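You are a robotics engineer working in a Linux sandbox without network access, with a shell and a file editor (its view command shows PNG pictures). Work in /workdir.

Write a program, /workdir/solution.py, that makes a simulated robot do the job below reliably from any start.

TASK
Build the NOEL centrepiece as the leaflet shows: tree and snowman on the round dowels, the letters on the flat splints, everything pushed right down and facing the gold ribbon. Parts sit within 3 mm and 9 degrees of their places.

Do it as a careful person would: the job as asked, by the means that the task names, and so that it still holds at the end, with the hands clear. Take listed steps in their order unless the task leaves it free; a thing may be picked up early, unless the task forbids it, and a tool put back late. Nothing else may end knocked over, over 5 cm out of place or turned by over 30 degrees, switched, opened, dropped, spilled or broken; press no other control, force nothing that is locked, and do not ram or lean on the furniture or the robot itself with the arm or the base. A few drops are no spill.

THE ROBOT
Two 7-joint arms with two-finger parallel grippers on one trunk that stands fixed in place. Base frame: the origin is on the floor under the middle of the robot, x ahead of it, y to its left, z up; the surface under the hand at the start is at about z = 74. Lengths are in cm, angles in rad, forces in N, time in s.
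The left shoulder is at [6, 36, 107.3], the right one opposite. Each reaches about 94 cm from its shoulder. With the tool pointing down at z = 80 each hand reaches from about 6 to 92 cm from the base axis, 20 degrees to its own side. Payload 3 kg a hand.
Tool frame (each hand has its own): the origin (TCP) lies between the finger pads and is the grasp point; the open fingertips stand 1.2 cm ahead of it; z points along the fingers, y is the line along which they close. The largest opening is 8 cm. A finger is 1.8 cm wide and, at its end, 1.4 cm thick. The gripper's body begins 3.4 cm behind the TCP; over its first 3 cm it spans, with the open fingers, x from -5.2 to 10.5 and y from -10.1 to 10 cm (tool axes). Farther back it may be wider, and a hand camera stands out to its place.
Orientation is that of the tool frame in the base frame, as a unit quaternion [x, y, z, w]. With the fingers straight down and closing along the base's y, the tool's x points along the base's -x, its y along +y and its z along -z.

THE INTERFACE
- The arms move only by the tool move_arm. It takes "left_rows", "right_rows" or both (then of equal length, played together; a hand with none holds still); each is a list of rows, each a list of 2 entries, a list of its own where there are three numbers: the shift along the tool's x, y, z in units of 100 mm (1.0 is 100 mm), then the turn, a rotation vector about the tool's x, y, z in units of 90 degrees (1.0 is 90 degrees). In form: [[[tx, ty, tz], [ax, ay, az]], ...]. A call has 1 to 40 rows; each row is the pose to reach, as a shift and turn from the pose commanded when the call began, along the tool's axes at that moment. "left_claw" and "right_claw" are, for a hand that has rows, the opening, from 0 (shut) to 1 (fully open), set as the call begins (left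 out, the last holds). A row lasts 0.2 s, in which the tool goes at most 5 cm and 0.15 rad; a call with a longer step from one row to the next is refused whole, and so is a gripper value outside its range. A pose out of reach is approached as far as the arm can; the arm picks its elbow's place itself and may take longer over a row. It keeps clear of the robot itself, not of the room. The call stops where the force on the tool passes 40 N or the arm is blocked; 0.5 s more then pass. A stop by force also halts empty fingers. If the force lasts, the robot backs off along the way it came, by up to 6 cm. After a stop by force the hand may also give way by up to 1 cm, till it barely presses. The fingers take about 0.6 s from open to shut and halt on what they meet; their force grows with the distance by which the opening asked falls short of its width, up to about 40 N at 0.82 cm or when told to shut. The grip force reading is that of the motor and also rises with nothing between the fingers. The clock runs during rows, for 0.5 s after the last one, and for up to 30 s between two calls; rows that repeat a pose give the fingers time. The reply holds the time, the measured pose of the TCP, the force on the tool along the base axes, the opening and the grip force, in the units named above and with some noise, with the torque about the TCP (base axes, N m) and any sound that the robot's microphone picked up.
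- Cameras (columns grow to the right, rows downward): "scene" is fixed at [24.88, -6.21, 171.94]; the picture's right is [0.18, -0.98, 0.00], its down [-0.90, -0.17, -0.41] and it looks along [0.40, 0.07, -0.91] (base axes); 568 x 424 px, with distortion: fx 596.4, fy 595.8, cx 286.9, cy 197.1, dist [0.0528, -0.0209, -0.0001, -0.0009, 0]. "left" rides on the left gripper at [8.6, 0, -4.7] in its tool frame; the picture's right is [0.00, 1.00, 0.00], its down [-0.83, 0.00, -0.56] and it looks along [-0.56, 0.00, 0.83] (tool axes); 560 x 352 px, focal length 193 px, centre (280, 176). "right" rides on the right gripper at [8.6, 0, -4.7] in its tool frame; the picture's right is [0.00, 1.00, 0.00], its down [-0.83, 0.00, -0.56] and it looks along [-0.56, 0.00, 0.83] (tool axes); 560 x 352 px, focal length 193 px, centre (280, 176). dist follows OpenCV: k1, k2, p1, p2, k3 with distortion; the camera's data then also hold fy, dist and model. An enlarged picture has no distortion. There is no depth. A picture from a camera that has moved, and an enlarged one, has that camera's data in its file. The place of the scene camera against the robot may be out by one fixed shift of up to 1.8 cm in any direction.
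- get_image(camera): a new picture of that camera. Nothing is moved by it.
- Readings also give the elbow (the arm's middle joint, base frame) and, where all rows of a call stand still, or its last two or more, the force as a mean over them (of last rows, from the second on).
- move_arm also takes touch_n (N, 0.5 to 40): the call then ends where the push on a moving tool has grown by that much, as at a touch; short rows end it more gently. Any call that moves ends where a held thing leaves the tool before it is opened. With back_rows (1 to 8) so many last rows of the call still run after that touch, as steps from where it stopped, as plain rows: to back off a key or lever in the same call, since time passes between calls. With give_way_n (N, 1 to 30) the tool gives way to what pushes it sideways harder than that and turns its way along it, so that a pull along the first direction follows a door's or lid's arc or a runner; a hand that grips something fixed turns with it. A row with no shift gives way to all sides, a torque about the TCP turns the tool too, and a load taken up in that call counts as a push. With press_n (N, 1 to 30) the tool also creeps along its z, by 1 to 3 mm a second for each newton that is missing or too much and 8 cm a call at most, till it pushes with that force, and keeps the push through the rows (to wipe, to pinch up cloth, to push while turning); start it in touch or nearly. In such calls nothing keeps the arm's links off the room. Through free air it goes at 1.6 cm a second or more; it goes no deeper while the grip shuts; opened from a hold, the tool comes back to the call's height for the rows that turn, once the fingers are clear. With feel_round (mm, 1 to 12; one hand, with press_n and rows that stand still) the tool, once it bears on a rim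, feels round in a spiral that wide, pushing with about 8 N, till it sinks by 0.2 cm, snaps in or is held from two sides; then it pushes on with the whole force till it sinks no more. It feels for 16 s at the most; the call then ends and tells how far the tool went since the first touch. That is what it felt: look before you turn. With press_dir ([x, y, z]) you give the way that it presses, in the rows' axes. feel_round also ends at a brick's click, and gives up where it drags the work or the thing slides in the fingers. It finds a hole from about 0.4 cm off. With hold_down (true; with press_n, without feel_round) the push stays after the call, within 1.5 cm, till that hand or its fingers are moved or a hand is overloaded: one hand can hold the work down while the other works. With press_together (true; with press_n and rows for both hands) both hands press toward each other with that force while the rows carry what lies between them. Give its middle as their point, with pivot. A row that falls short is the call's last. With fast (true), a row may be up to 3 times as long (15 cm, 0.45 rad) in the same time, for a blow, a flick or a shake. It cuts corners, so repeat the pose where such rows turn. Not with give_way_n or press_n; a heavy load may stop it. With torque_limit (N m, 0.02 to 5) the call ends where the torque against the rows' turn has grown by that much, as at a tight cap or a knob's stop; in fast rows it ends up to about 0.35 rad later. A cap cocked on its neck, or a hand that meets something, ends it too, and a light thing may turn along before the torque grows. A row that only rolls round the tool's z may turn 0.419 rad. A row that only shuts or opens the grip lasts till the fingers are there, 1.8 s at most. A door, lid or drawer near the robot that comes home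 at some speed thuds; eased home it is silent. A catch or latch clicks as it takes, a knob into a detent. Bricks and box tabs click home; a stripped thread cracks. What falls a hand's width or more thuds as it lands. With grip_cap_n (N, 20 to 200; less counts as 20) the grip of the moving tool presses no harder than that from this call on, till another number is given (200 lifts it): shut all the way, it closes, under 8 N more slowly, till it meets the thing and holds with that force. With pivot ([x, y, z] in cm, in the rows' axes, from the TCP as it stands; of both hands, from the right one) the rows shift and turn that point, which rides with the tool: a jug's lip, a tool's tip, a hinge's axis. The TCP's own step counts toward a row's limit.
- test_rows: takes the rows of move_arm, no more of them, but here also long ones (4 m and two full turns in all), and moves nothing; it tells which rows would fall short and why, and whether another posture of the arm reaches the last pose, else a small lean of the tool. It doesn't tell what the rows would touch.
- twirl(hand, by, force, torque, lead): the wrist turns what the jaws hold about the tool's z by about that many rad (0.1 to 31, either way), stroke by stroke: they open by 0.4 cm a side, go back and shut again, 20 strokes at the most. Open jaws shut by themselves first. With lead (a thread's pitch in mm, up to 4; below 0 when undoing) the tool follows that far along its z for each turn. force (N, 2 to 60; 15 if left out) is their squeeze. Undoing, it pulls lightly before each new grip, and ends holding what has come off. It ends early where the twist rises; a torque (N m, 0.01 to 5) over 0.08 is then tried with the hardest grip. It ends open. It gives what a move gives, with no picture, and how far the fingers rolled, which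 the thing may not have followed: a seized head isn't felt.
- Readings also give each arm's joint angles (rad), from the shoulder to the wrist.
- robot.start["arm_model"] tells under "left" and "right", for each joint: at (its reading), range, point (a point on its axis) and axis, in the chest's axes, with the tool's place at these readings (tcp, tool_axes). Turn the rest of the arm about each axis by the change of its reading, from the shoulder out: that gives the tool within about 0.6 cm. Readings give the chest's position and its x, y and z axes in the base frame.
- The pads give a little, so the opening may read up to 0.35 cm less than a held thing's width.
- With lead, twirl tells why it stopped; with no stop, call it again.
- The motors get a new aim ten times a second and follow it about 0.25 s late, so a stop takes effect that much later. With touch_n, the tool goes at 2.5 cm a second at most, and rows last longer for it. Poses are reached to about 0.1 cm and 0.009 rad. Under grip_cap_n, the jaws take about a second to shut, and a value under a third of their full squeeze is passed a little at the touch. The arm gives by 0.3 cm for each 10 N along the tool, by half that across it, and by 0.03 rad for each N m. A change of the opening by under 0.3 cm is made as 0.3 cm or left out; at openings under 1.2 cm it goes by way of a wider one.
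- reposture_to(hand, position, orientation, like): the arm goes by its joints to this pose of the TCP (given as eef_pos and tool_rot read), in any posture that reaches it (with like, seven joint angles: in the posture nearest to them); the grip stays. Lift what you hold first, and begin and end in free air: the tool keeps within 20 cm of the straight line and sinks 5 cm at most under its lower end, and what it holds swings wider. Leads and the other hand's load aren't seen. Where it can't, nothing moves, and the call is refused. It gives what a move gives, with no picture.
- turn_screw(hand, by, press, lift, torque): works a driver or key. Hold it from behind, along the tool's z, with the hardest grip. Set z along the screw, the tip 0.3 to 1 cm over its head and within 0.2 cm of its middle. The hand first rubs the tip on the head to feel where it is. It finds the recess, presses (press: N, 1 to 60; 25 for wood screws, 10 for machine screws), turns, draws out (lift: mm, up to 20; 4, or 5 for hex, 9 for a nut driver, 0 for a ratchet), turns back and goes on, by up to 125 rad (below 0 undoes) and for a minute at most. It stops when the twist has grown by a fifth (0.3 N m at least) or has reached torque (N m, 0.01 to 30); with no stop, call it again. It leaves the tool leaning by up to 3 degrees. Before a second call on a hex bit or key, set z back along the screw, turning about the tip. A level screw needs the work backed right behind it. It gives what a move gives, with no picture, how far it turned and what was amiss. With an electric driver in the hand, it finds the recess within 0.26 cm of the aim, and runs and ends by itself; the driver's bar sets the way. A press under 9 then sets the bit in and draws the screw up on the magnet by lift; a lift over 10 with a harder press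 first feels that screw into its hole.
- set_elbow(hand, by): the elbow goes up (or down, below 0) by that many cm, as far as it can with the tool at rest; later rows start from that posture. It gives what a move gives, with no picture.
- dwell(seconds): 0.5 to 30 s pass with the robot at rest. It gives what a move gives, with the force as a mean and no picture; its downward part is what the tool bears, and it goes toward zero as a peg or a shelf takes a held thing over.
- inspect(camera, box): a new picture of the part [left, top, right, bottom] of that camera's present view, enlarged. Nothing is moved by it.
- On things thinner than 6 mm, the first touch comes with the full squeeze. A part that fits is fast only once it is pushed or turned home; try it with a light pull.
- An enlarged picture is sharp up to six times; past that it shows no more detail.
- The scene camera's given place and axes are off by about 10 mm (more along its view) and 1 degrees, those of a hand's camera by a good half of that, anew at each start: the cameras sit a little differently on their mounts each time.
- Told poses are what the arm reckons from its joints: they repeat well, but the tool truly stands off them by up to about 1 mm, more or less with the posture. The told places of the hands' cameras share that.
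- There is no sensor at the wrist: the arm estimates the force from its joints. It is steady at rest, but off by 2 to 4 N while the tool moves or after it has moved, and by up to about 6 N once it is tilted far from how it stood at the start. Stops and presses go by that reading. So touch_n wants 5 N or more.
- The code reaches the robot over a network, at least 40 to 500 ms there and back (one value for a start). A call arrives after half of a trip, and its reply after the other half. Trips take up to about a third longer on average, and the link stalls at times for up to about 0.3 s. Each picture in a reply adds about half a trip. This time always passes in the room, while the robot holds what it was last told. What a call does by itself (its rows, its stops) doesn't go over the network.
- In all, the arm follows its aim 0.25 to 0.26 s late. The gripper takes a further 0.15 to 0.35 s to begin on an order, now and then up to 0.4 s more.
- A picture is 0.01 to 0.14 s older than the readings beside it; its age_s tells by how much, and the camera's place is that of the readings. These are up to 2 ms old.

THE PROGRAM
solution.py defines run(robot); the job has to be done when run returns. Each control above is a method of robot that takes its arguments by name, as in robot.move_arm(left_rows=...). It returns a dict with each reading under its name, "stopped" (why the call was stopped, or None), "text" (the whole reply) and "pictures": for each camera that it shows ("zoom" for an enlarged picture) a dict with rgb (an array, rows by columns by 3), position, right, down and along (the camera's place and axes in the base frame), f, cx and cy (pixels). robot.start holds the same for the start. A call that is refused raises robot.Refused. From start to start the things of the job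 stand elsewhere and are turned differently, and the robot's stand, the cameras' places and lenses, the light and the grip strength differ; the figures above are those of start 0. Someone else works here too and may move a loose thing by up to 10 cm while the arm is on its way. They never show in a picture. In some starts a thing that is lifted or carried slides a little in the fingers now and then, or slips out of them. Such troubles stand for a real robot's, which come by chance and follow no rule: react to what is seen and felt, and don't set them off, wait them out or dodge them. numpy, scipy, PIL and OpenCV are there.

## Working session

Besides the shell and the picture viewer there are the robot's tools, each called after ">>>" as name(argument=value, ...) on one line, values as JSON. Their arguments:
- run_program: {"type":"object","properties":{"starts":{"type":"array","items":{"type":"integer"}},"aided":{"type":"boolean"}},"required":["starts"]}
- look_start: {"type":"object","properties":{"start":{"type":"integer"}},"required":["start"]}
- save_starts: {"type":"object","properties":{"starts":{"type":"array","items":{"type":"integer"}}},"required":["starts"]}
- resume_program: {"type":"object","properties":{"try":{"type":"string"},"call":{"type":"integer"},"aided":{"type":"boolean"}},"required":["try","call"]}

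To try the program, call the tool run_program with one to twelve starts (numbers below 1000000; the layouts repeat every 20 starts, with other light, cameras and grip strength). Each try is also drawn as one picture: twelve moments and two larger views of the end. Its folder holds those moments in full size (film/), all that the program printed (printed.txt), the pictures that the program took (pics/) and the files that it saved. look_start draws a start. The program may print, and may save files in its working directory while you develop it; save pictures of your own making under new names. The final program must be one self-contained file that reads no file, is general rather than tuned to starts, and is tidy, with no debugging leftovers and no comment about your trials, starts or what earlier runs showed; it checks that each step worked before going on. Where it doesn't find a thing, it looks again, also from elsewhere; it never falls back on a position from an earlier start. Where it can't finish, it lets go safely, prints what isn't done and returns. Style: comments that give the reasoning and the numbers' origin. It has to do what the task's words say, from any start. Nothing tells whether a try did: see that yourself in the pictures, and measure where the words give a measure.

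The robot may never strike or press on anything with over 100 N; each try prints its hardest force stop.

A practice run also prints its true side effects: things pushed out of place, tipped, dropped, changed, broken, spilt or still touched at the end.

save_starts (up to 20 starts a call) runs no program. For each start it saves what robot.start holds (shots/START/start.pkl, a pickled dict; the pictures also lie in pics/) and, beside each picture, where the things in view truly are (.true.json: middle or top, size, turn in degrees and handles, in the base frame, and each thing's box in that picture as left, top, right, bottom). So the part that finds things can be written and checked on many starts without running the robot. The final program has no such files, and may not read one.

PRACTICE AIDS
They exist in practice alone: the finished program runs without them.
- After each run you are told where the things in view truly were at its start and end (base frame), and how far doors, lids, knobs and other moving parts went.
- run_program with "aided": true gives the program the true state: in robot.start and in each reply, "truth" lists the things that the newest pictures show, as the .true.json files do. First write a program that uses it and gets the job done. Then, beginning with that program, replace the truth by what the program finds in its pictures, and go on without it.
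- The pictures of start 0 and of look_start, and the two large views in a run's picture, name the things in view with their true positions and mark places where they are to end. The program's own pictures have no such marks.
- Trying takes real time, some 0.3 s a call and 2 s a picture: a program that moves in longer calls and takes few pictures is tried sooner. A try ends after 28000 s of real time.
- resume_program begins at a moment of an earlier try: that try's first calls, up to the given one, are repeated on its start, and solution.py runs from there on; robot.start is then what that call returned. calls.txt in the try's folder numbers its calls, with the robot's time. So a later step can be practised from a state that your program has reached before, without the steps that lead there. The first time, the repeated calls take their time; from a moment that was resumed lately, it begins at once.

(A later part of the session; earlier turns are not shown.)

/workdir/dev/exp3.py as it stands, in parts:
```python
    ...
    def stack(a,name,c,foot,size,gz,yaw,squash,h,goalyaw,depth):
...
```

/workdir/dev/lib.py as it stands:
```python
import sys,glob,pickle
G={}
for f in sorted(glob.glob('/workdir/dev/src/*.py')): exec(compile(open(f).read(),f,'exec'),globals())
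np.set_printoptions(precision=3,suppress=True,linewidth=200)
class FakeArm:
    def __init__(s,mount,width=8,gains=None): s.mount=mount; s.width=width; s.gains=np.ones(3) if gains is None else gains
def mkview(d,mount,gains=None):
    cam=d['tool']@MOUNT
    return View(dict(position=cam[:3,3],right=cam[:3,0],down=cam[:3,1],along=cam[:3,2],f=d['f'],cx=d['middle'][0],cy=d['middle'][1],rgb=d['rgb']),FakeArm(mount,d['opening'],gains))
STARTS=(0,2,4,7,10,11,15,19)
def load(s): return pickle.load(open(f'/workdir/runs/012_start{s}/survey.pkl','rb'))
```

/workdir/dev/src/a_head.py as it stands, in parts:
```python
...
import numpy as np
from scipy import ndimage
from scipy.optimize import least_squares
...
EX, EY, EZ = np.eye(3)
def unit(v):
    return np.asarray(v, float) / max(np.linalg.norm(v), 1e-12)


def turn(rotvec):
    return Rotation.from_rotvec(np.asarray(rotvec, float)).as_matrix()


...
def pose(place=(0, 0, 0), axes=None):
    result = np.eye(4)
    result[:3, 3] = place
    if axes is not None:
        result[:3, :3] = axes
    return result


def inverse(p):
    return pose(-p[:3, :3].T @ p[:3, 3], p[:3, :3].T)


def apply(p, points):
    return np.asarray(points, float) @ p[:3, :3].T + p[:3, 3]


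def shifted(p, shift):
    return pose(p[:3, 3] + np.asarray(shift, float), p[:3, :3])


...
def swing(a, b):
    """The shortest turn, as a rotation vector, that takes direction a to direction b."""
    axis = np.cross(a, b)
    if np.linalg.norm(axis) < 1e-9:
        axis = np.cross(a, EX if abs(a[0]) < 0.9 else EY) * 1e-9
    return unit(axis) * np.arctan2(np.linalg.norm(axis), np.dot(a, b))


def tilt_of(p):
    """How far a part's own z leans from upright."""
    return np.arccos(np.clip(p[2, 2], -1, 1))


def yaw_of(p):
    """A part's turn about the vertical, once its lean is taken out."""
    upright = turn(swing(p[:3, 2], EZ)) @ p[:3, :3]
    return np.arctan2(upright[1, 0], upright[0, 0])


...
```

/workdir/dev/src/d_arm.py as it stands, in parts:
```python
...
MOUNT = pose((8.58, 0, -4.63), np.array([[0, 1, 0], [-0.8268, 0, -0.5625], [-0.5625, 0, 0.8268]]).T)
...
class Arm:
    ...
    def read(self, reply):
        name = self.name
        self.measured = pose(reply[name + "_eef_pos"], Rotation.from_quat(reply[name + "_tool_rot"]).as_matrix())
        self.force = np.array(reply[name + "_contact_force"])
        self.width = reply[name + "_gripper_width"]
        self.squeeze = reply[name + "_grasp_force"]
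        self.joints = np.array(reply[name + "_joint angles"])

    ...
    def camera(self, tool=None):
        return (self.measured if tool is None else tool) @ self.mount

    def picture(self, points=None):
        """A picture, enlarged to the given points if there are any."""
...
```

View /tmp/m.png

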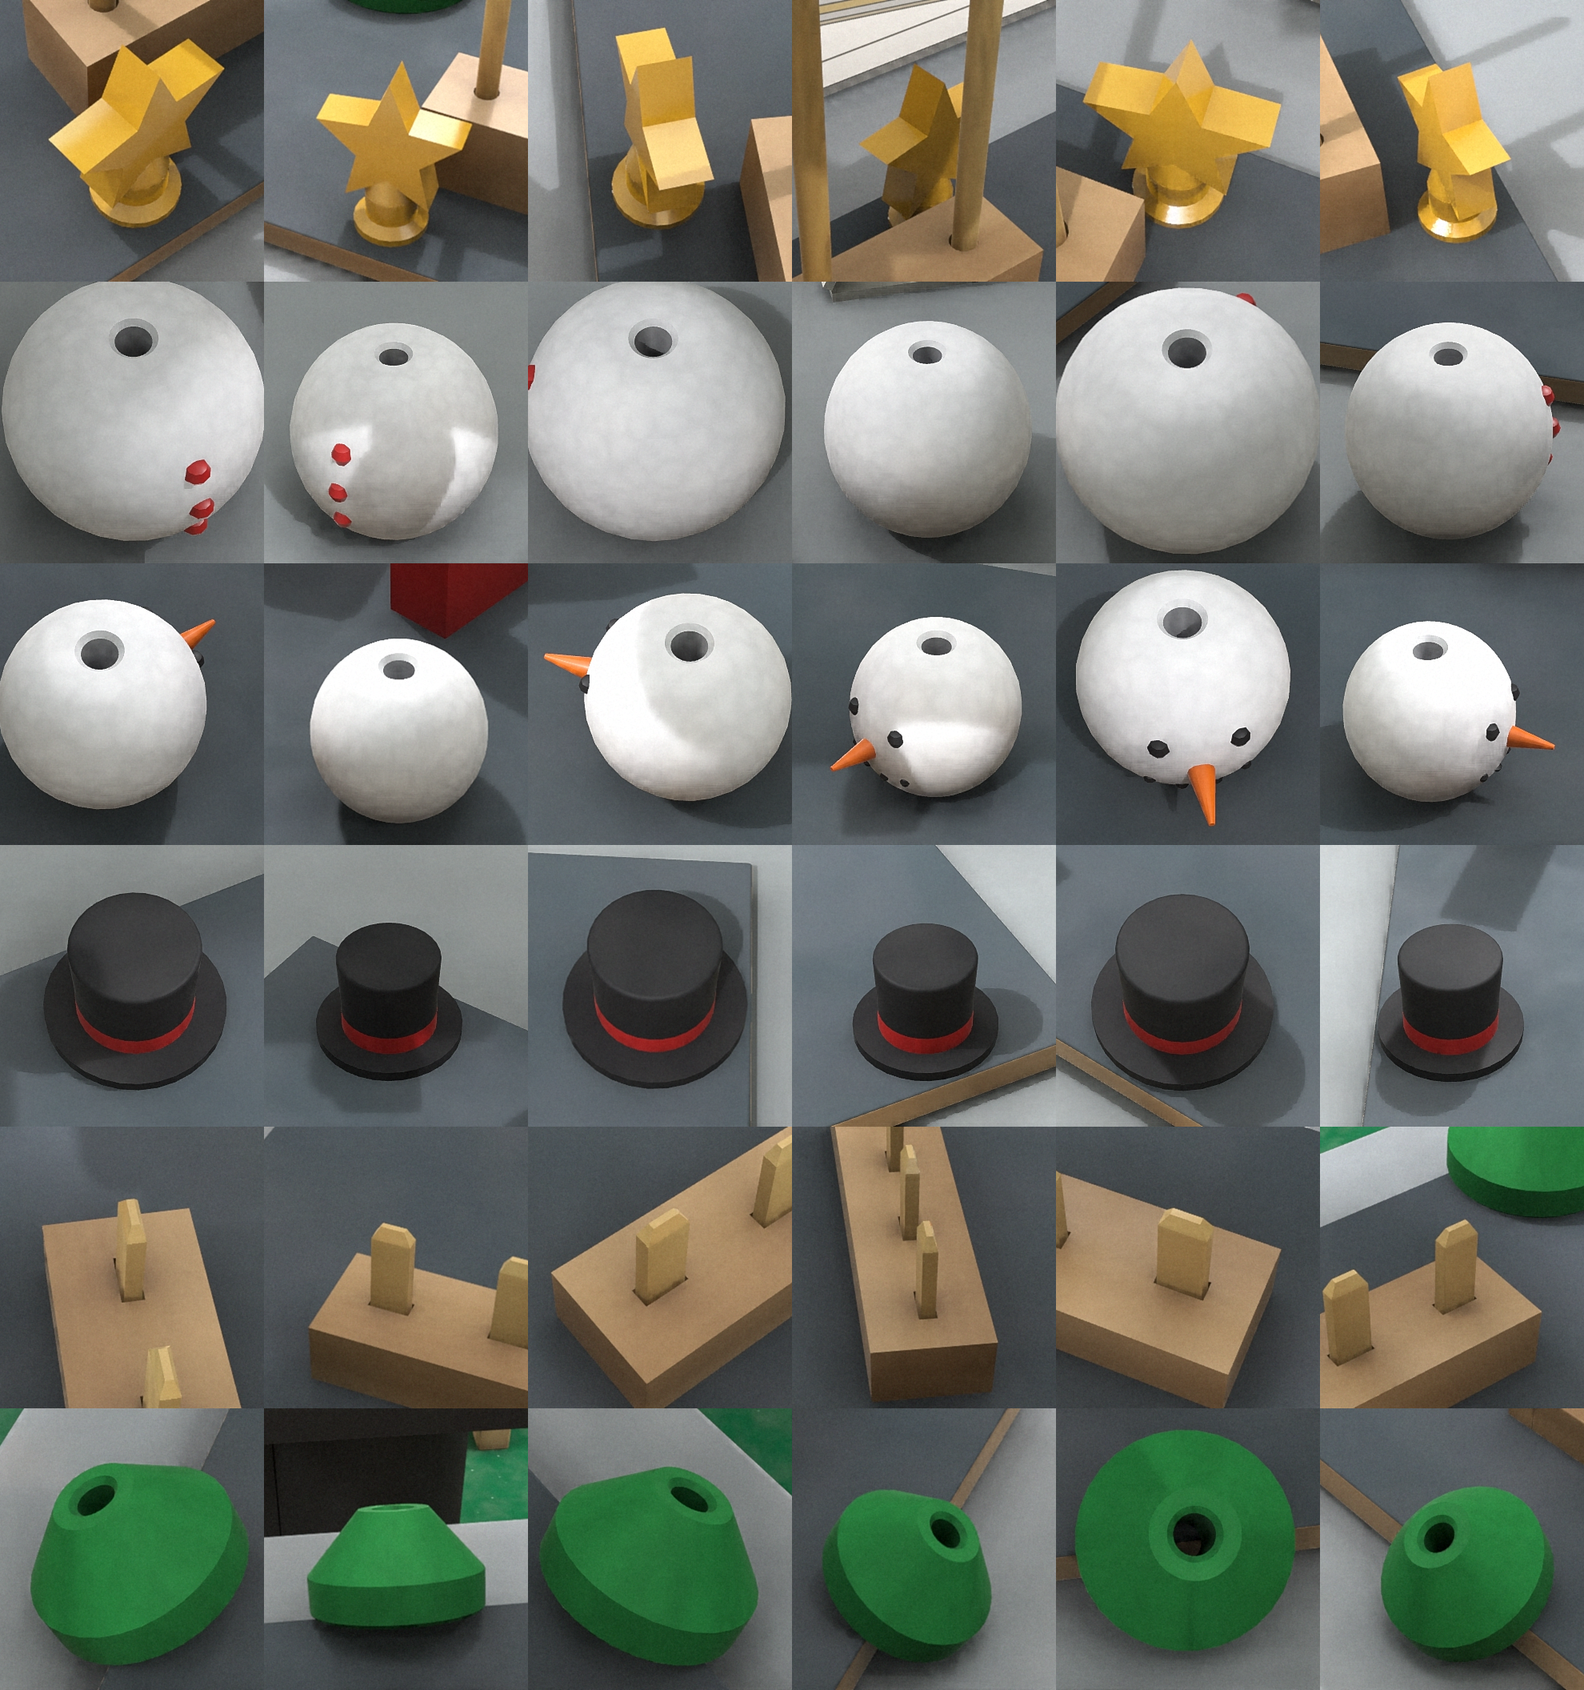

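```bash
cd /workdir
cat > dev/src/b_shape.py <<'E'
# ---------------------------------------------------------------- shapes

# Each paint is a box in log(red / green), log(blue / green) and brightness (the plinth's top is 1).
PAINTS = {
    "red": ((0.6, -0.5, 0.08), (9, 0.6, 9)),
    "green": ((-9, -9, 0.08), (-0.4, -0.2, 9)),
    "gold": ((0.0, -9, 0.12), (0.6, -0.5, 9)),
    "orange": ((0.35, -9, 0.3), (1.2, -0.2, 9)),
    "wood": ((0.05, -0.9, 0.12), (0.5, -0.15, 9)),
    "white": ((-0.12, -0.2, 0.35), (0.14, 0.12, 9)),
    "black": ((-0.12, -0.2, 0), (0.25, 0.12, 0.36)),
    "dark": ((-9, -9, 0), (9, 9, 0.55)),
}
PAINT_BOXES = np.array(list(PAINTS.values()), np.float32)


def box(low, high):
    return np.array(list(itertools.product(*zip(low, high))), float)


def lathe(profile, facets=32):
    """Corner points of a solid turned about z, from its (radius, height) pairs."""
    angles = np.arange(facets) * 2 * np.pi / facets
    return np.array([(r * np.cos(a), r * np.sin(a), z) for r, z in profile for a in angles])


def prism(outline, thickness):
    """Corner points of a plate that faces -x, from its outline as a reader sees it (right, up)."""
    return np.array([(x, -u, z) for u, z in outline for x in (-thickness / 2, thickness / 2)])


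class Convex:
    def __init__(self, corners):
        self.hull = ConvexHull(corners)
        self.corners = self.hull.points[self.hull.vertices]
        planes = np.unique(self.hull.equations.round(5), axis=0)
        self.normals, self.offsets = planes[:, :3], planes[:, 3]
        self.middle = (corners.min(0) + corners.max(0)) / 2
        self.radius = np.linalg.norm(corners - self.middle, axis=1).max()

    def distance(self, points):
        """How far points lie outside, below 0 for those inside; a little short round corners."""
        return (points @ self.normals.T + self.offsets).max(-1)

    def hides(self, eye, points):
        """Which points have this piece between themselves and the eye."""
        rays = points - eye
        hidden = np.sum(np.cross(rays, self.middle - eye) ** 2, 1) < self.radius ** 2 * np.sum(rays ** 2, 1)
        if hidden.any():
            slope = rays[hidden] @ self.normals.T + 1e-12
            crossing = -(self.normals @ eye + self.offsets) / slope
            enter = np.where(slope < 0, crossing, 0).max(1, initial=0)
            hidden[hidden] = enter < np.where(slope > 0, crossing, 1).min(1, initial=1)
        return hidden

    def edges(self, spacing):
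        """Rows of (point, tangent, one face's normal, the other's, length) along the edges."""
        hull, rows = self.hull, []
        for face, corner in np.argwhere(hull.neighbors > np.arange(len(hull.neighbors))[:, None]):
            first, second = hull.equations[[face, hull.neighbors[face, corner]], :3]
            if first @ second < 0.99999:
                a, b = hull.points[np.delete(hull.simplices[face], corner)]
                length = np.linalg.norm(b - a)
                count = max(round(length / spacing), 1)
                rows += [(*(a + s * (b - a)), *((b - a) / length), *first, *second, length / count)
                         for s in (np.arange(count) + 0.5) / count]
        return np.array(rows)

    def skin(self, spacing):
        """Points all over the surface."""
        points = [self.corners]
        for a, b, c in self.hull.points[self.hull.simplices]:
            count = int(np.ceil(max(np.linalg.norm([b - a, c - a, c - b], axis=1)) / spacing * 1.5))
            steps = np.array([(i, j) for i in range(count + 1) for j in range(count + 1 - i)]) / count
            points.append(a + steps @ (b - a, c - a))
        points = np.vstack(points)
        return points[np.unique(np.round(points / spacing * 1.3), axis=0, return_index=True)[1]]


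class Shape:
    """A union of painted convex pieces, with sample points on the edges that a camera can see.
    Marks are painted circles on it: (paint, middle, normal, radius)."""

    def __init__(self, pieces, marks=(), spacing=0.2):
        self.paint, self.marks = pieces[0][0], marks
        self.pieces = [Convex(corners) for _, corners in pieces]
        self.corners = np.vstack([piece.corners for piece in self.pieces])
        self.middle = (self.corners.min(0) + self.corners.max(0)) / 2
        self.radius = np.linalg.norm(self.corners - self.middle, axis=1).max()
        self.skin = np.vstack([piece.skin(2 * spacing) for piece in self.pieces])
        rows, paints = [], []
        for (paint, _), piece in zip(pieces, self.pieces):
            edges = piece.edges(spacing)
            # Where another piece carries on from either face there is no edge.
            for other in self.pieces:
                for a, b in ((6, 9), (9, 6)) if other is not piece else ():
                    edges = edges[other.distance(edges[:, :3] + 0.02 * edges[:, a:a + 3]
                                                 - 0.005 * edges[:, b:b + 3]) > 0]
            rows.append(np.c_[edges, edges[:, 6:9] + edges[:, 9:12], np.zeros(len(edges))])
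            paints += [paint] * len(edges)
        for paint, middle, normal, radius in marks:
            for out in lathe([(1, 0)], 12) @ turn(swing(EZ, normal)).T:
                rows.append([[*(middle + radius * out), *np.cross(normal, out), *normal, *normal, 0.2, *out, 1]])
                paints.append(paint)
        rows = np.vstack(rows)
        self.points, self.tangents, self.first, self.second = np.split(rows[:, :12], 4, 1)
        self.lengths, self.outward, self.marked = rows[:, 12], rows[:, 13:16], rows[:, 16] > 0
        self.paints = np.array([list(PAINTS).index(paint) for paint in paints])
        self.sharp = np.sum(self.first * self.second, 1) < np.cos(0.6)
        # Sight is tested just off the surface; a hole's rim lies under its chamfer.
        self.lifted = self.points + np.where(self.marked[:, None], 0.2, 0.015) * (self.first + self.second) / 2

    def distance(self, points):
        return np.min([piece.distance(points) for piece in self.pieces], 0)

    def hides(self, eye, points):
        return np.any([piece.hides(eye, points) for piece in self.pieces], 0)

    def visible(self, eye):
        """The samples that show as edges from the eye, and which of them are creases, not outline."""
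        rays = eye - self.points
        rays /= np.linalg.norm(rays, axis=1)[:, None]
        first, second = np.sum(rays * self.first, 1), np.sum(rays * self.second, 1)
        crease = (first > 0.1) & (second > 0.1) & self.sharp
        shown = np.where(self.marked, first > 0.4, crease | (first * second < 0))
        index = np.flatnonzero(shown & (np.abs(np.sum(rays * self.tangents, 1)) < 0.93))
        index = index[~self.hides(eye, self.lifted[index])]
        return index, crease[index]
E
cat > dev/src/c_view.py <<'E'
# ---------------------------------------------------------------- pictures


class View:
    """A hand camera's picture with the camera's pose."""

    def __init__(self, data, arm):
        told = pose(data["position"], np.array([data["right"], data["down"], data["along"]]).T)
        self.tool = told @ inverse(MOUNT)
        self.camera = self.tool @ arm.mount
        self.f, self.middle = data["f"], np.array([data["cx"], data["cy"]])
        self.rgb = data["rgb"]
        self.height, self.width = self.rgb.shape[:2]
        self.opening, self.gains = arm.width, arm.gains
        self.blurs = {}

    def project(self, points):
        seen = (np.asarray(points) - self.camera[:3, 3]) @ self.camera[:3, :3]
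        return self.f * seen[..., :2] / np.maximum(seen[..., 2:], 0.5) + self.middle

    def scale(self, points):
        """Pixels per cm at points."""
        return self.f / np.maximum((points - self.camera[:3, 3]) @ self.camera[:3, 2], 0.5)

    def inside(self, pixels, border=1):
        return ((pixels >= border) & (pixels <= (self.width - 1 - border, self.height - 1 - border))).all(-1)

    def colours(self, blur):
        """The picture with the plinth's white as (1, 1, 1), blurred by about that many pixels."""
        level = max(round(2 * np.log2(blur)), -1)
        if level not in self.blurs:
            self.blurs[level] = cv2.GaussianBlur(self.rgb * self.gains.astype(np.float32), (0, 0), 2 ** (level / 2))
        return self.blurs[level]


def sample(image, pixels):
    """Bilinear lookup of an array of pixel places."""
    flat = np.asarray(pixels, np.float32).reshape(-1, 2)
    padded = np.pad(flat, ((0, -len(flat) % 1024), (0, 0))).reshape(-1, 1024, 2)
    values = cv2.remap(image, padded, None, cv2.INTER_LINEAR, borderMode=cv2.BORDER_REPLICATE)
    return values.reshape(-1, *image.shape[2:])[:len(flat)].reshape(*pixels.shape[:-1], *image.shape[2:])


def likeness(colours, paints):
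    """From 0 to 1, how well colours fit paints (indexes into PAINTS)."""
    logs = np.log(colours + 0.03)
    traits = np.stack([logs[..., 0] - logs[..., 1], logs[..., 2] - logs[..., 1], colours.max(-1)], -1)
    margin = np.minimum(traits - PAINT_BOXES[paints, 0], PAINT_BOXES[paints, 1] - traits)
    return np.clip(1 + margin / np.float32((0.15, 0.15, 0.1)), 0, 1).prod(-1)


# ---------------------------------------------------------------- fitting a shape to pictures


def outline(shape, placed, view, others=()):
    """The edge samples of a shape that a view shows: their indexes, which are creases, their
    places, pixels and outward normals in the picture. Others are (shape, pose) pairs that may hide it."""
    eye = view.camera[:3, 3]
    index, crease = shape.visible(apply(np.linalg.inv(placed), eye))
    points = apply(placed, shape.points[index])
    pixels = view.project(points)
    keep = view.inside(pixels, 4)
    middle = apply(placed, shape.middle) - eye
    for other, where in others:
        apart = np.linalg.norm(np.cross(unit(middle), apply(where, other.middle) - eye))
        if apart < shape.radius + other.radius:
            back = inverse(where)
            keep &= ~other.hides(apply(back, eye), apply(back @ placed, shape.lifted[index]))
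    index, crease, points, pixels = index[keep], crease[keep], points[keep], pixels[keep]
    along = view.project(points + 0.01 * shape.tangents[index] @ placed[:3, :3].T) - pixels
    normals = along[:, ::-1] * (1, -1) / np.maximum(np.linalg.norm(along, axis=1), 1e-9)[:, None]
    out = view.project(points + 0.01 * shape.outward[index] @ placed[:3, :3].T) - pixels
    return index, crease, points, pixels, normals * np.where(np.sum(out * normals, 1) < 0, -1, 1)[:, None]


def find_edges(view, pixels, normals, paints, crease, reach):
    """For each sample, the offset in pixels to the best edge within reach (pixels) along its
    normal that has the sample's paint on its inner side, and how sure that edge is (0 to 1)."""
    step = max(reach / 8, 0.75)
    count = max(int(np.ceil(reach / step)), 3)
    lines = pixels[:, None] + normals[:, None] * step * np.arange(-count - 4, count + 5)[:, None]
    image, aside = view.colours(0.8 * step), (normals[:, ::-1] * (1, -1))[:, None] * 1.5 * step
    colours = sample(image, np.stack([lines - aside, lines, lines + aside])).mean(0)
    fits = likeness(colours, paints[:, None])
    slope = np.linalg.norm(colours[:, 4:-2] - colours[:, 2:-4], axis=2)
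    before, peak, after = slope[:, :-2], slope[:, 1:-1], slope[:, 2:]
    inner, outer = np.maximum(fits[:, :-8], fits[:, 2:-6]), fits[:, 8:]
    contrast = peak / (colours[:, 4:-4].max(2) + 0.15)
    sure = np.clip((contrast - 0.012) / 0.04, 0, 1) * inner * ((peak >= before) & (peak > after))
    sure *= np.where(crease[:, None], outer, 1)
    places = np.arange(-count, count + 1)
    merit = sure * np.minimum(contrast, 0.3) ** 0.5 * np.where(crease[:, None], 1, 1 - 0.6 * outer)
    best = np.argmax(merit * np.exp(-(places / count) ** 2), 1)
    before, peak, after, sure = (a[np.arange(len(best)), best] for a in (before, peak, after, sure))
    fraction = np.clip(0.5 * (after - before) / np.maximum(2 * peak - before - after, 1e-6), -0.5, 0.5)
    return (places[best] + fraction) * step, sure


def squashed(view, factor):
    """Foam in the grip shows scaled along the closing line: that map of space."""
    return view.tool @ np.diag([1, factor, 1, 1]) @ inverse(view.tool)


def fit(shape, guess, views, others=(), reaches=(0.4, 0.25, 0.12, 0.08), spread=(1, 1, 1, 0.5, 0.5, 0.5),
        axes=np.eye(3), pivot=None, squash=None):
    """Moves a shape from a guessed pose until its edges lie on those in the views, searching
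    within each of the reaches (cm) in turn. The guess is trusted to the spread: shifts of the pivot
    along, and turns about, the axes. Squash is the (guess, spread) of a held part's scaling.
    Returns the pose, the share of the edges that were found (0 to 1), and their length in cm."""
    pivot = shape.middle if pivot is None else pivot
    factor, looseness = squash or (1, 1e-4)
    spread, basis = np.r_[spread, looseness], linalg.block_diag(axes, axes, 1)
    total, placed, score, seen = np.zeros(7), guess, 0, 0
    for reach in (*reaches, None):
        rows, misses, weights, found, seen = [], [], [], 0, 0
        centre = apply(placed, pivot)
        for view in views:
            warp = squashed(view, factor + total[6])
            index, crease, points, pixels, normals = outline(shape, warp @ placed, view, [*others, *fingers(view)])
            if len(index) < 4:
                continue
            scale = view.scale(points)
            offsets, sure = find_edges(view, pixels, normals, shape.paints[index], crease,
                                       (reach or 0.08) * np.median(scale))
            # The direction in space in which a sample has to move to cross its edge fastest.
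            depthwise = -np.sum(normals * (pixels - view.middle), 1) / view.f
            across = np.c_[normals, depthwise] @ view.camera[:3, :3].T
            pulled, closing = across @ warp[:3, :3], view.tool[:3, 1]
            plain = apply(placed, shape.points[index])
            rows.append(np.c_[pulled, np.cross(plain - centre, pulled),
                              (across @ closing) * ((plain - view.tool[:3, 3]) @ closing)])
            misses.append(offsets / scale)
            lengths = shape.lengths[index] * np.where(crease, 0.5, 1)
            # An edge is good to 0.2 mm and half a pixel; each cm of it counts as one measurement.
            noise = np.hypot(0.02, 0.5 / scale)
            weights.append(np.c_[sure * lengths / noise ** 2, np.hypot(1.5 * noise, 0.3 * (reach or 0))])
            found += np.sum(sure * lengths * np.exp(-(misses[-1] / noise / 2.2) ** 2))
            seen += lengths.sum()
        if not rows:
            return guess, 0, 0
        score = found / seen
        if reach is None:
            break
        rows, misses, (weights, widths) = np.vstack(rows) @ basis * spread, np.concatenate(misses), np.vstack(weights).T
        step = np.zeros(7)
        for slack in (3, 2, 1.3, 1, 1):
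            robust = weights / (1 + ((misses - rows @ step) / (slack * widths)) ** 2) ** 2
            step = np.linalg.solve(rows.T * robust @ rows + np.eye(7), rows.T * robust @ misses - total / spread)
        total += step * spread
        change = basis @ (step * spread)
        placed = pose(centre + change[:3], turn(change[3:6])) @ pose(-centre) @ placed
    return placed, score, seen
E
sed -i 's/^from scipy import ndimage/from scipy import linalg, ndimage/' dev/src/a_head.py
cat > dev/src/d_hand.py <<'E'
# ---------------------------------------------------------------- the hand's shape

# One finger in the tool frame, its pad's face on y = 0: the tip, then the shank that flares out behind.
FINGER = Shape([("white", box((-0.92, -0.03, -0.9), (0.92, 1.48, 1.2))),
                ("white", np.vstack([box((-0.95, 0.6, -0.9), (0.95, 1.48, -0.89)),
                                     box((-1.1, 1.6, -3.6), (1.1, 2.8, -2.3))]))], spacing=1)


def fingers(view):
    return [(FINGER, view.tool @ pose(EY * side * view.opening / 2, turn(EZ * np.pi * (side < 0)))) for side in (1, -1)]
E
cat > dev/shapefit.py <<'E'
import sys; sys.path.insert(0,'/workdir/dev')
from lib import *
from PIL import Image
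def white_gains(views,plinth):
    pts=apply(plinth,np.array([[x,y,0] for x in np.linspace(-2.5,5,6) for y in (-11,-9.5,-5,-3,-1,1,3,5,9.5,11)]))
    c=np.vstack([sample(v.rgb.astype(np.float32),v.project(pts))[v.inside(v.project(pts))] for v in views])
    c=c[c.max(1)<250] if (c.max(1)<250).sum()>20 else c
    return 1/(np.median(c/c.mean(1)[:,None],0)*np.median(c.mean(1)))
def draw(shape,placed,view,others=(),img=None,k=2,reach=0.1,warp=np.eye(4)):
    if img is None: img=cv2.resize(view.rgb,None,fx=k,fy=k,interpolation=cv2.INTER_CUBIC)
    index,crease,points,pixels,normals=outline(shape,warp@placed,view,[*others,*fingers(view)])
    if len(index)<2: return img
    off,sure=find_edges(view,pixels,normals,shape.paints[index],crease,reach*np.median(view.scale(points)))
    for p,n,o,s,c in zip(pixels,normals,off,sure,crease):
        q=lambda p:tuple(int(round(x)) for x in ((p+0.5)*k-0.5)*16)
        cv2.circle(img,q(p),16,(0,255,255) if s>0.5 else (255,0,255),-1,cv2.LINE_AA,4)
        if s>0.5 and abs(o)>0.7: cv2.line(img,q(p),q(p+n*o),(255,255,0),1,cv2.LINE_AA,4)
    return img
def rings():
    D=load(4); Rg=pickle.load(open('/workdir/runs/017_start4/rings.pkl','rb')); out={}
    for n,vs in Rg.items():
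        h='right' if n in('body','head','hat','N','O','E','L') else 'left'
        c=D['cal'][h]; g=white_gains([mkview(v,c['mount']) for v in c['views']],c['plinth'])
        out[n]=[mkview(v,c['mount'],g) for v in vs]
    return out,D
def residual_rows(shape,placed,views,others=(),reach=0.1):
    out=[]
    for v in views:
        index,crease,points,pixels,normals=outline(shape,placed,v,[*others,*fingers(v)])
        if len(index)<4: out.append(None); continue
        sc=v.scale(points); off,sure=find_edges(v,pixels,normals,shape.paints[index],crease,reach*np.median(sc))
        out.append((index,crease,pixels+normals*off[:,None],normals,sure,sc))
    return out
def fit_params(make,p0,guess,views,others=(),spread=(1,1,1,.3,.3,.3),iters=(0.25,0.15,0.1,0.08,0.08),shifts=True):
    """alternates; derivative of samples by nearest neighbour among same-facing samples"""
    from scipy.spatial import cKDTree
    p=np.array(p0,float); placed=guess
    placed,sc,_=fit(make(*p),placed,views,others,reaches=(.5,.4,.25,.15),spread=spread)
    for reach in iters:
        S=make(*p); key=lambda s:np.c_[s.points,(s.first+s.second)*0.7,s.marked*3]
        rows=residual_rows(S,placed,views,others,reach)
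        dP=[]
        for i in range(len(p)):
            q=p.copy(); q[i]+=0.004; S2=make(*q); j=cKDTree(key(S2)).query(key(S))[1]
            d=(S2.points[j]-S.points); d-=S.tangents*np.sum(d*S.tangents,1)[:,None]; d/=0.004; d[np.linalg.norm(d,axis=1)>4]=0; dP.append(d)
        dP=np.array(dP); c=apply(placed,S.middle); n=len(p)
        def res(x):
            X=pose(c+x[n:n+3],turn(x[n+3:n+6]))@pose(-c)@placed; P=S.points+np.tensordot(x[:n],dP,1); r=[x[:n]/0.3,x[n:n+6]/np.array(spread),x[n+6:]/0.02]
            for k,(v,row) in enumerate(zip(views,rows)):
                if row is None: continue
                index,crease,tgt,nr,sure,sc=row
                r.append(np.sum((v.project(apply(X,P[index])+x[n+6+3*k:n+9+3*k])-tgt)*nr,1)/sc*sure/0.015)
            return np.concatenate(r)
        x=least_squares(res,np.zeros(n+6+3*len(views)),loss='cauchy').x
        p+=x[:n]; placed=pose(c+x[n:n+3],turn(x[n+3:n+6]))@pose(-c)@placed
    placed,sc,_=fit(make(*p),placed,views,others,reaches=(.1,.08),spread=spread)
    return p,placed,sc
E
cat > /tmp/sf.py <<'E'
import sys; sys.path.insert(0,'/workdir/dev')
from shapefit import *
V,D=rings()
def at(x,y,z,yaw=-90,lean=(0,0,0)): return pose((x,y,z),turn(lean)@turn(EZ*np.radians(yaw+90)))
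def rect(a,b,c,d): return [(a,c),(b,c),(b,d),(a,d)]
def tier(r,top,rim,h,hr=.33,hd=.12): return Shape([('green',lathe([(r,0),(r,rim),(top,h)]))],[('dark',EZ*(h-hd),EZ,hr)])
def Lm(w,h,t,stem,foot): return Shape([('red',prism(rect(-w/2,-w/2+stem,0,h),t)),('red',prism(rect(-w/2,w/2,0,foot),t))])
def Em(w,h,t,stem,foot,mid,ml): return Shape([('red',prism(r,t)) for r in (rect(-w/2,-w/2+stem,0,h),rect(-w/2,w/2,0,foot),rect(-w/2,w/2,h-foot,h),rect(-w/2,-w/2+ml,h/2-mid/2,h/2+mid/2))])
def Nm(w,h,t,leg,dg): return Shape([('red',prism(r,t)) for r in (rect(-w/2,-w/2+leg,0,h),rect(w/2-leg,w/2,0,h),[(-w/2,h),(-w/2+dg,h),(w/2,0),(w/2-dg,0)])])
def Om(w,h,t,ro,wi,hi,ri):
    def rr(w,h2,r): return [(sx*(w/2-r)+r*np.cos(a),h/2+sz*(h2/2-r)+r*np.sin(a)) for k,(sx,sz) in enumerate(((1,1),(-1,1),(-1,-1),(1,-1))) for a in k*np.pi/2+np.arange(4)*np.pi/6]
    o,i=rr(w,h,ro),rr(wi,hi,ri)
    return Shape([('red',prism([o[k-1],o[k],i[k],i[k-1]],t)) for k in range(16)])
def star(R,r,cz,t,dr,dh,nr,ch):
    pts=[((R,r)[k%2]*np.sin(k*np.pi/5),cz+(R,r)[k%2]*np.cos(k*np.pi/5)) for k in range(10)]
    return Shape([('gold',prism([(0,cz),pts[k-1],pts[k],pts[(k+1)%10]],t)) for k in range(0,10,2)]+[('gold',lathe([(dr,0),(dr,dh),(nr,ch)],24)),('gold',lathe([(nr,0.2),(nr,1.7)],24))])
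def ball(r,h): return lathe([(np.sqrt(r*r-z*z),h/2+z) for z in r*np.sin(np.linspace(-1,1,13)*np.arcsin(h/2/r))],24)
def spot(paint,c,r,az,el,s):
    n=np.array([-np.cos(el)*np.cos(az),np.cos(el)*np.sin(az),np.sin(el)]); return (paint,EZ*c+n*r,n,s)
def body(r,e1,e2,e3,br,s,hz): return Shape([('white',ball(r,4.5))],[('dark',EZ*hz,EZ,.33)]+[spot('red',2.25,br,0,e,s) for e in (e1,e2,e3)])
def head(r,nl,nr,nz,az,el,hz,tr): return Shape([('white',ball(r,3.5)),('orange',lathe([(nr,1.8),(tr,nl)],12)@turn(-EY*np.pi/2).T+EZ*nz)],[('dark',EZ*hz,EZ,.33)]+[spot('black',1.75,1.88,a,el,.15) for a in (-az,az)])
def hat(R,b,r,h,bh,br): return Shape([('black',lathe([(R,0),(R,b)])),('black',lathe([(r,bh),(r,h-.06),(r-.06,h)])),('red',lathe([(br,b),(br,bh)]))])
def splint(w,t,h,c,tw,tt): return Shape([('wood',np.vstack([box((-t/2,-w/2,c),(t/2,w/2,h-c)),box((-tt/2,-tw/2,0),(tt/2,tw/2,h))]))],spacing=.1)
def dowel(r,h,c,tr): return Shape([('wood',lathe([(tr,0),(r,c),(r,h-c),(tr,h)],16))])
def rack(a,b,h): return Shape([('wood',box((-a,-b,0),(a,b,h)))],spacing=.4)
SR=(rack(1.3,5.2,1.9),at(39.3,17.9,74.9)); DR=(rack(1.5,3.5,2.4),at(59.1,17,74.9))
flat=(1,1,.3,.003,.003,.3)
J=dict(
 largest=(tier,(2.7,1.6,.6,2),at(50.8,9,74.9),()),large=(tier,(2.2,1.15,.6,2),at(34.9,27.8,74.9),()),small=(tier,(1.75,.7,.6,2),at(33.6,-.6,74.8,lean=(0,-.4,0)),()),smallest=(tier,(1.25,.55,.6,2,.33,.12),at(42.8,8.8,74.9),()),
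 L=(Lm,(4.4,6.2,2,1.6,1.5),at(50.8,-27.9,74.9,93),()),E=(Em,(4.5,6.2,2,1.6,1.5,1.4,4),at(35.9,-46.1,74.9,28),()),N=(Nm,(5.1,6.2,2,1.5,1.5),at(49.2,-43.6,74.9,164),()),O=(Om,(5.1,6.2,2,1.55,2.05,3,.5),at(43.5,-29.1,74.9,-63),()),
 star=(star,(1.9,.85,2.6,1.0,.95,.15,.55,.35),at(62.3,13.7,74.9,97),[DR]),
 body=(body,(2.35,.5,.1,-.25,2.4,.18,4.38),at(68.3,-35.5,74,-165),()),head=(head,(1.85,2.95,.24,1.75,.37,.3,3.38,.05),at(54.7,-34.7,74.9,-124),()),hat=(hat,(1.65,.25,1.05,2.1,.7,1.08),at(60.2,-46.2,74.9),()),
 srack=(rack,(1.3,5.2,1.9),SR[1],()),drack=(rack,(1.5,3.5,2.4),DR[1],()),
 splint=(splint,(.8,.3,3.2,.25,.45,.12),at(39.3,21.8,74.9),[SR]),dowel=(dowel,(.3,10.9,.35,.12),at(59.1,18.9,74.9),[DR]))
ims=[]
for n in sys.argv[1:]:
    mk,p0,g,oth=J[n]
    sp=(1,1,.003,.3,.3,.3) if n in('splint','dowel') else (1,1,1,.3,.3,.3)
    if n in('splint','dowel'): g=shifted(g,(0,0,-.09))
    p,X,sc=fit_params(mk,p0,g,V[n],oth,spread=sp)
    print(n,p,X[:3,3],'yaw %.1f tilt %.1f score %.2f'%(np.degrees(yaw_of(X))-90,np.degrees(tilt_of(X)),sc))
    ims.append(np.hstack([draw(mk(*p),X,v,oth,k=1)[::-1,::-1][:,100:460] for v in V[n][:4]]))
Image.fromarray(np.vstack(ims)).save('/tmp/m.png')
E
time python3 /tmp/sf.py largest large small smallest L E N O srack drack
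```

```text
largest [2.797 1.699 0.718 1.923] [50.802  9.063 74.895] yaw -89.7 tilt 0.2 score 0.82
large [2.294 1.197 0.717 1.923] [34.872 27.82  74.943] yaw -90.8 tilt 0.2 score 0.82
small [1.795 0.698 0.723 1.926] [33.748 -0.591 74.907] yaw -90.7 tilt 30.3 score 0.80
smallest [1.294 0.6   0.733 1.932 0.318 0.098] [42.807  8.859 74.914] yaw -81.1 tilt 0.4 score 0.80
L [4.388 6.179 2.002 1.597 1.492] [ 50.841 -27.955  74.917] yaw -266.9 tilt 0.3 score 0.66
E [4.497 6.203 2.    1.601 1.506 1.409 3.994] [ 35.927 -46.149  74.893] yaw 27.3 tilt 0.3 score 0.52
N [5.101 6.196 2.001 1.504 1.508] [ 49.211 -43.702  74.943] yaw -195.8 tilt 0.2 score 0.48
O [5.083 6.187 1.998 1.393 2.09  3.187 0.657] [ 43.521 -29.184  74.944] yaw -63.4 tilt 0.3 score 0.45
srack [1.305 5.188 1.388] [39.281 17.949 74.864] yaw -90.0 tilt 0.1 score 0.85
drack [1.304 3.298 2.4  ] [59.187 17.063 74.845] yaw -90.1 tilt 0.3 score 0.80
real	0m15.440s
user	0m23.655s
sys	0m0.608s
```

```bash
cd /workdir; python3 /tmp/sf.py E N O star body head hat splint dowel; python3 -c "
from PIL import Image
i=Image.open('/tmp/m.png'); print(i.size); i.crop((0,0,1440,352*4)).save('/tmp/m1.png'); i.crop((0,352*4,1440,352*9)).save('/tmp/m2.png')"
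```

```text
E [4.497 6.203 2.    1.601 1.506 1.409 3.994] [ 35.927 -46.149  74.893] yaw 27.3 tilt 0.3 score 0.52
N [5.101 6.196 2.001 1.504 1.508] [ 49.211 -43.702  74.943] yaw -195.8 tilt 0.2 score 0.48
O [5.083 6.187 1.998 1.393 2.09  3.187 0.657] [ 43.521 -29.184  74.944] yaw -63.4 tilt 0.3 score 0.45
star [1.905 0.853 2.592 1.011 1.005 0.195 0.695 0.35 ] [62.29  13.734 74.833] yaw -263.1 tilt 0.2 score 0.69
body [ 2.503  0.509  0.154 -0.25   2.621  0.107  4.4  ] [ 68.318 -35.558  74.022] yaw -165.1 tilt 0.6 score 0.54
head [1.956 2.923 0.27  1.695 0.382 0.272 3.394 0.054] [ 55.137 -34.999  74.926] yaw -124.4 tilt 0.6 score 0.50
hat [1.701 0.243 1.122 2.12  0.73  1.106] [ 60.25  -46.198  74.906] yaw -90.6 tilt 1.2 score 0.55
splint [0.804 0.305 3.296 0.247 0.483 0.126] [39.317 21.853 74.811] yaw -94.1 tilt 0.7 score 0.69
dowel [ 0.302 10.93   0.353  0.135] [59.224 19.072 74.814] yaw -88.0 tilt 1.9 score 0.84
(1440, 3168)
```

View /tmp/m1.png

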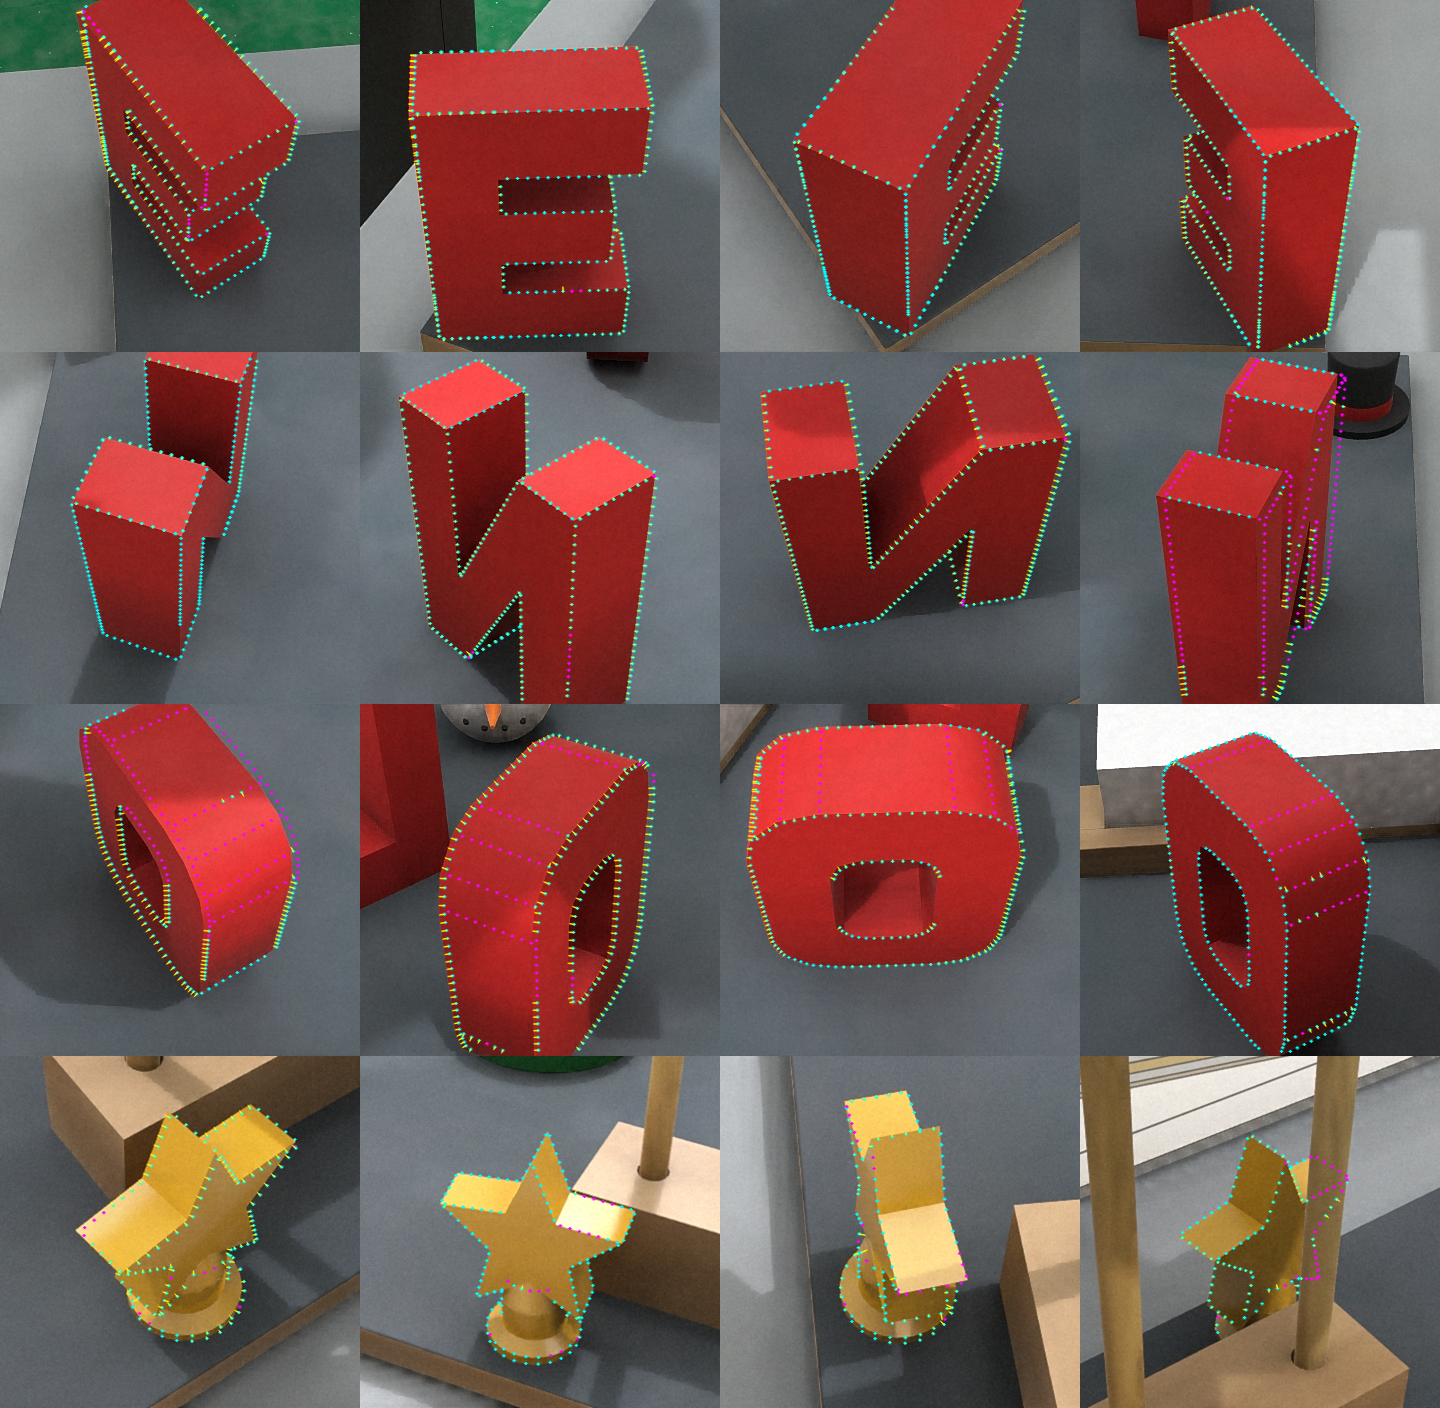

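```bash
cd /workdir; python3 - <<'E'
p='dev/src/b_shape.py'
s=open(p).read()
old=s[s.index("        for (paint, _), piece in zip(pieces, self.pieces):"):s.index("            rows.append(np.c_[edges")]
new='''        for (paint, _), piece in zip(pieces, self.pieces):
            edges = piece.edges(spacing)
            # An edge that lies on an earlier piece is there already, or is none. Nor is there
            # one where a later piece carries on from either face.
            for other in self.pieces[:len(rows)]:
                edges = edges[other.distance(edges[:, :3]) > 1e-3]
            for other in self.pieces[len(rows) + 1:]:
                for a, b in ((6, 9), (9, 6)):
                    probe = edges[:, :3] + 0.02 * edges[:, a:a + 3] - 0.005 * edges[:, b:b + 3]
                    edges = edges[other.distance(probe) > 0]
'''
s=s.replace(old,new); open(p,'w').write(s)
p='dev/src/c_view.py'
s=open(p).read()
old=s[s.index("def fit(shape"):]
new='''def fit(shape, guess, views, others=(), reaches=(0.4, 0.25, 0.12, 0.08), spread=(1, 1, 1, 0.5, 0.5, 0.5),
        axes=np.eye(3), pivot=None, squash=(1, 1e-4), slack=0.06):
    """Moves a shape from a guessed pose until its edges lie on those in the views, searching
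    within each of the reaches (cm) in turn. The guess is trusted to the spread: shifts of the pivot
    along, and turns about, the axes. Squash is the guess and spread of a held part's scaling.
    Each view may be out of place by the slack, as the arm's error changes with its posture.
    Returns the pose, the share of the edges that were found (0 to 1), and their length in cm."""
    pivot = shape.middle if pivot is None else pivot
    spread = np.r_[spread, squash[1], [slack] * 3 * len(views)]
    basis = linalg.block_diag(axes, axes, np.eye(len(spread) - 6)) * spread
    total, placed = np.zeros(len(spread)), guess  # the total is in spreads
    for reach in (*reaches, None):
        rows, misses, weights, found, seen = [], [], [], 0, 0
        centre, changes = apply(placed, pivot), basis @ total
        for view, column in zip(views, itertools.count(7, 3)):
            warp = pose(changes[column:column + 3]) @ squashed(view, squash[0] + changes[6])
            index, crease, points, pixels, normals = outline(shape, warp @ placed, view, [*others, *fingers(view)])
            if len(index) < 4:
                continue
            scale = view.scale(points)
            offsets, sure = find_edges(view, pixels, normals, shape.paints[index], crease,
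                                       (reach or 0.08) * np.median(scale))
            # The direction in space in which a sample has to move to cross its edge fastest.
            across = np.c_[normals, -np.sum(normals * (pixels - view.middle), 1) / view.f] @ view.camera[:3, :3].T
            pulled, closing, plain = across @ warp[:3, :3], view.tool[:3, 1], apply(placed, shape.points[index])
            rows.append(np.zeros((len(index), len(spread))))
            rows[-1][:, :6] = np.c_[pulled, np.cross(plain - centre, pulled)]
            rows[-1][:, 6] = (across @ closing) * ((plain - view.tool[:3, 3]) @ closing)
            rows[-1][:, column:column + 3] = across
            misses.append(offsets / scale)
            lengths = shape.lengths[index] * np.where(crease, 0.5, 1)
            # An edge is good to 0.2 mm and half a pixel; each cm of it counts as one measurement.
            noise = np.hypot(0.02, 0.5 / scale)
            weights.append(np.c_[sure * lengths / noise ** 2, np.hypot(1.5 * noise, 0.3 * (reach or 0))])
            found += np.sum(sure * lengths * np.exp(-(misses[-1] / noise / 2.2) ** 2))
            seen += lengths.sum()
        if not rows:
            return guess, 0, 0
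        if reach is None:
            return placed, found / seen, seen
        rows, misses, (weights, widths) = np.vstack(rows) @ basis, np.concatenate(misses), np.vstack(weights).T
        step = np.zeros(len(spread))
        for widening in (3, 2, 1.3, 1, 1):
            robust = weights / (1 + ((misses - rows @ step) / (widening * widths)) ** 2) ** 2
            step = np.linalg.solve(rows.T * robust @ rows + np.eye(len(step)), rows.T * robust @ misses - total)
        total += step
        change = basis @ step
        placed = pose(centre + change[:3], turn(change[3:6])) @ pose(-centre) @ placed
'''
s=s.replace(old,new); open(p,'w').write(s)
p='/tmp/sf.py'
s=open(p).read()
s=s.replace("def ball(r,h): return lathe([(np.sqrt(r*r-z*z),h/2+z) for z in r*np.sin(np.linspace(-1,1,13)*np.arcsin(h/2/r))],24)","def ball(r,h,b): return lathe([(r*np.cos(a),h/2+b*np.sin(a)) for a in np.linspace(-1,1,13)*np.arccos(.5/r)],24)")
s=s.replace("def body(r,e1,e2,e3,br,s,hz): return Shape([('white',ball(r,4.5))]","def body(r,b,e1,e2,e3,br,s,hz): return Shape([('white',ball(r,4.5,b))]")
s=s.replace("def head(r,nl,nr,nz,az,el,hz,tr): return Shape([('white',ball(r,3.5))","def head(r,b,nl,nr,nz,az,el,hz,tr): return Shape([('white',ball(r,3.5,b))")
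s=s.replace("(2.35,.5,.1,-.25,2.4,.18,4.38)","(2.45,2.3,.45,.1,-.25,2.5,.16,4.38)").replace("(1.85,2.95,.24,1.75,.37,.3,3.38,.05),at(54.7,-34.7","(1.95,1.8,2.95,.24,1.75,.37,.3,3.38,.05),at(55.1,-35")
s=s.replace("[draw(mk(*p),X,v,oth,k=1)","[draw(mk(*p),fit(mk(*p),X,[v],oth,reaches=(.2,.1),spread=(.1,.1,.1,.001,.001,.001),slack=.001)[0],v,oth,k=1)")
open(p,'w').write(s)
E
python3 /tmp/sf.py body head hat splint star
```

```text
body [ 2.5    2.495  0.446  0.091 -0.25   2.513  0.21   4.363] [ 68.349 -35.542  74.051] yaw -164.8 tilt 0.2 score 0.92
head [1.95  1.954 2.92  0.271 1.715 0.382 0.292 3.38  0.052] [ 55.138 -35.035  74.948] yaw -123.8 tilt 0.2 score 0.94
hat [1.701 0.243 1.122 2.119 0.731 1.106] [ 60.244 -46.259  74.921] yaw -90.5 tilt 0.0 score 0.79
splint [0.804 0.305 3.296 0.247 0.483 0.126] [39.283 21.845 74.811] yaw -89.9 tilt 0.1 score 0.94
star [1.904 0.853 2.398 1.011 1.008 0.004 0.698 0.35 ] [62.292 13.737 75.034] yaw -263.0 tilt 0.1 score 0.82
```

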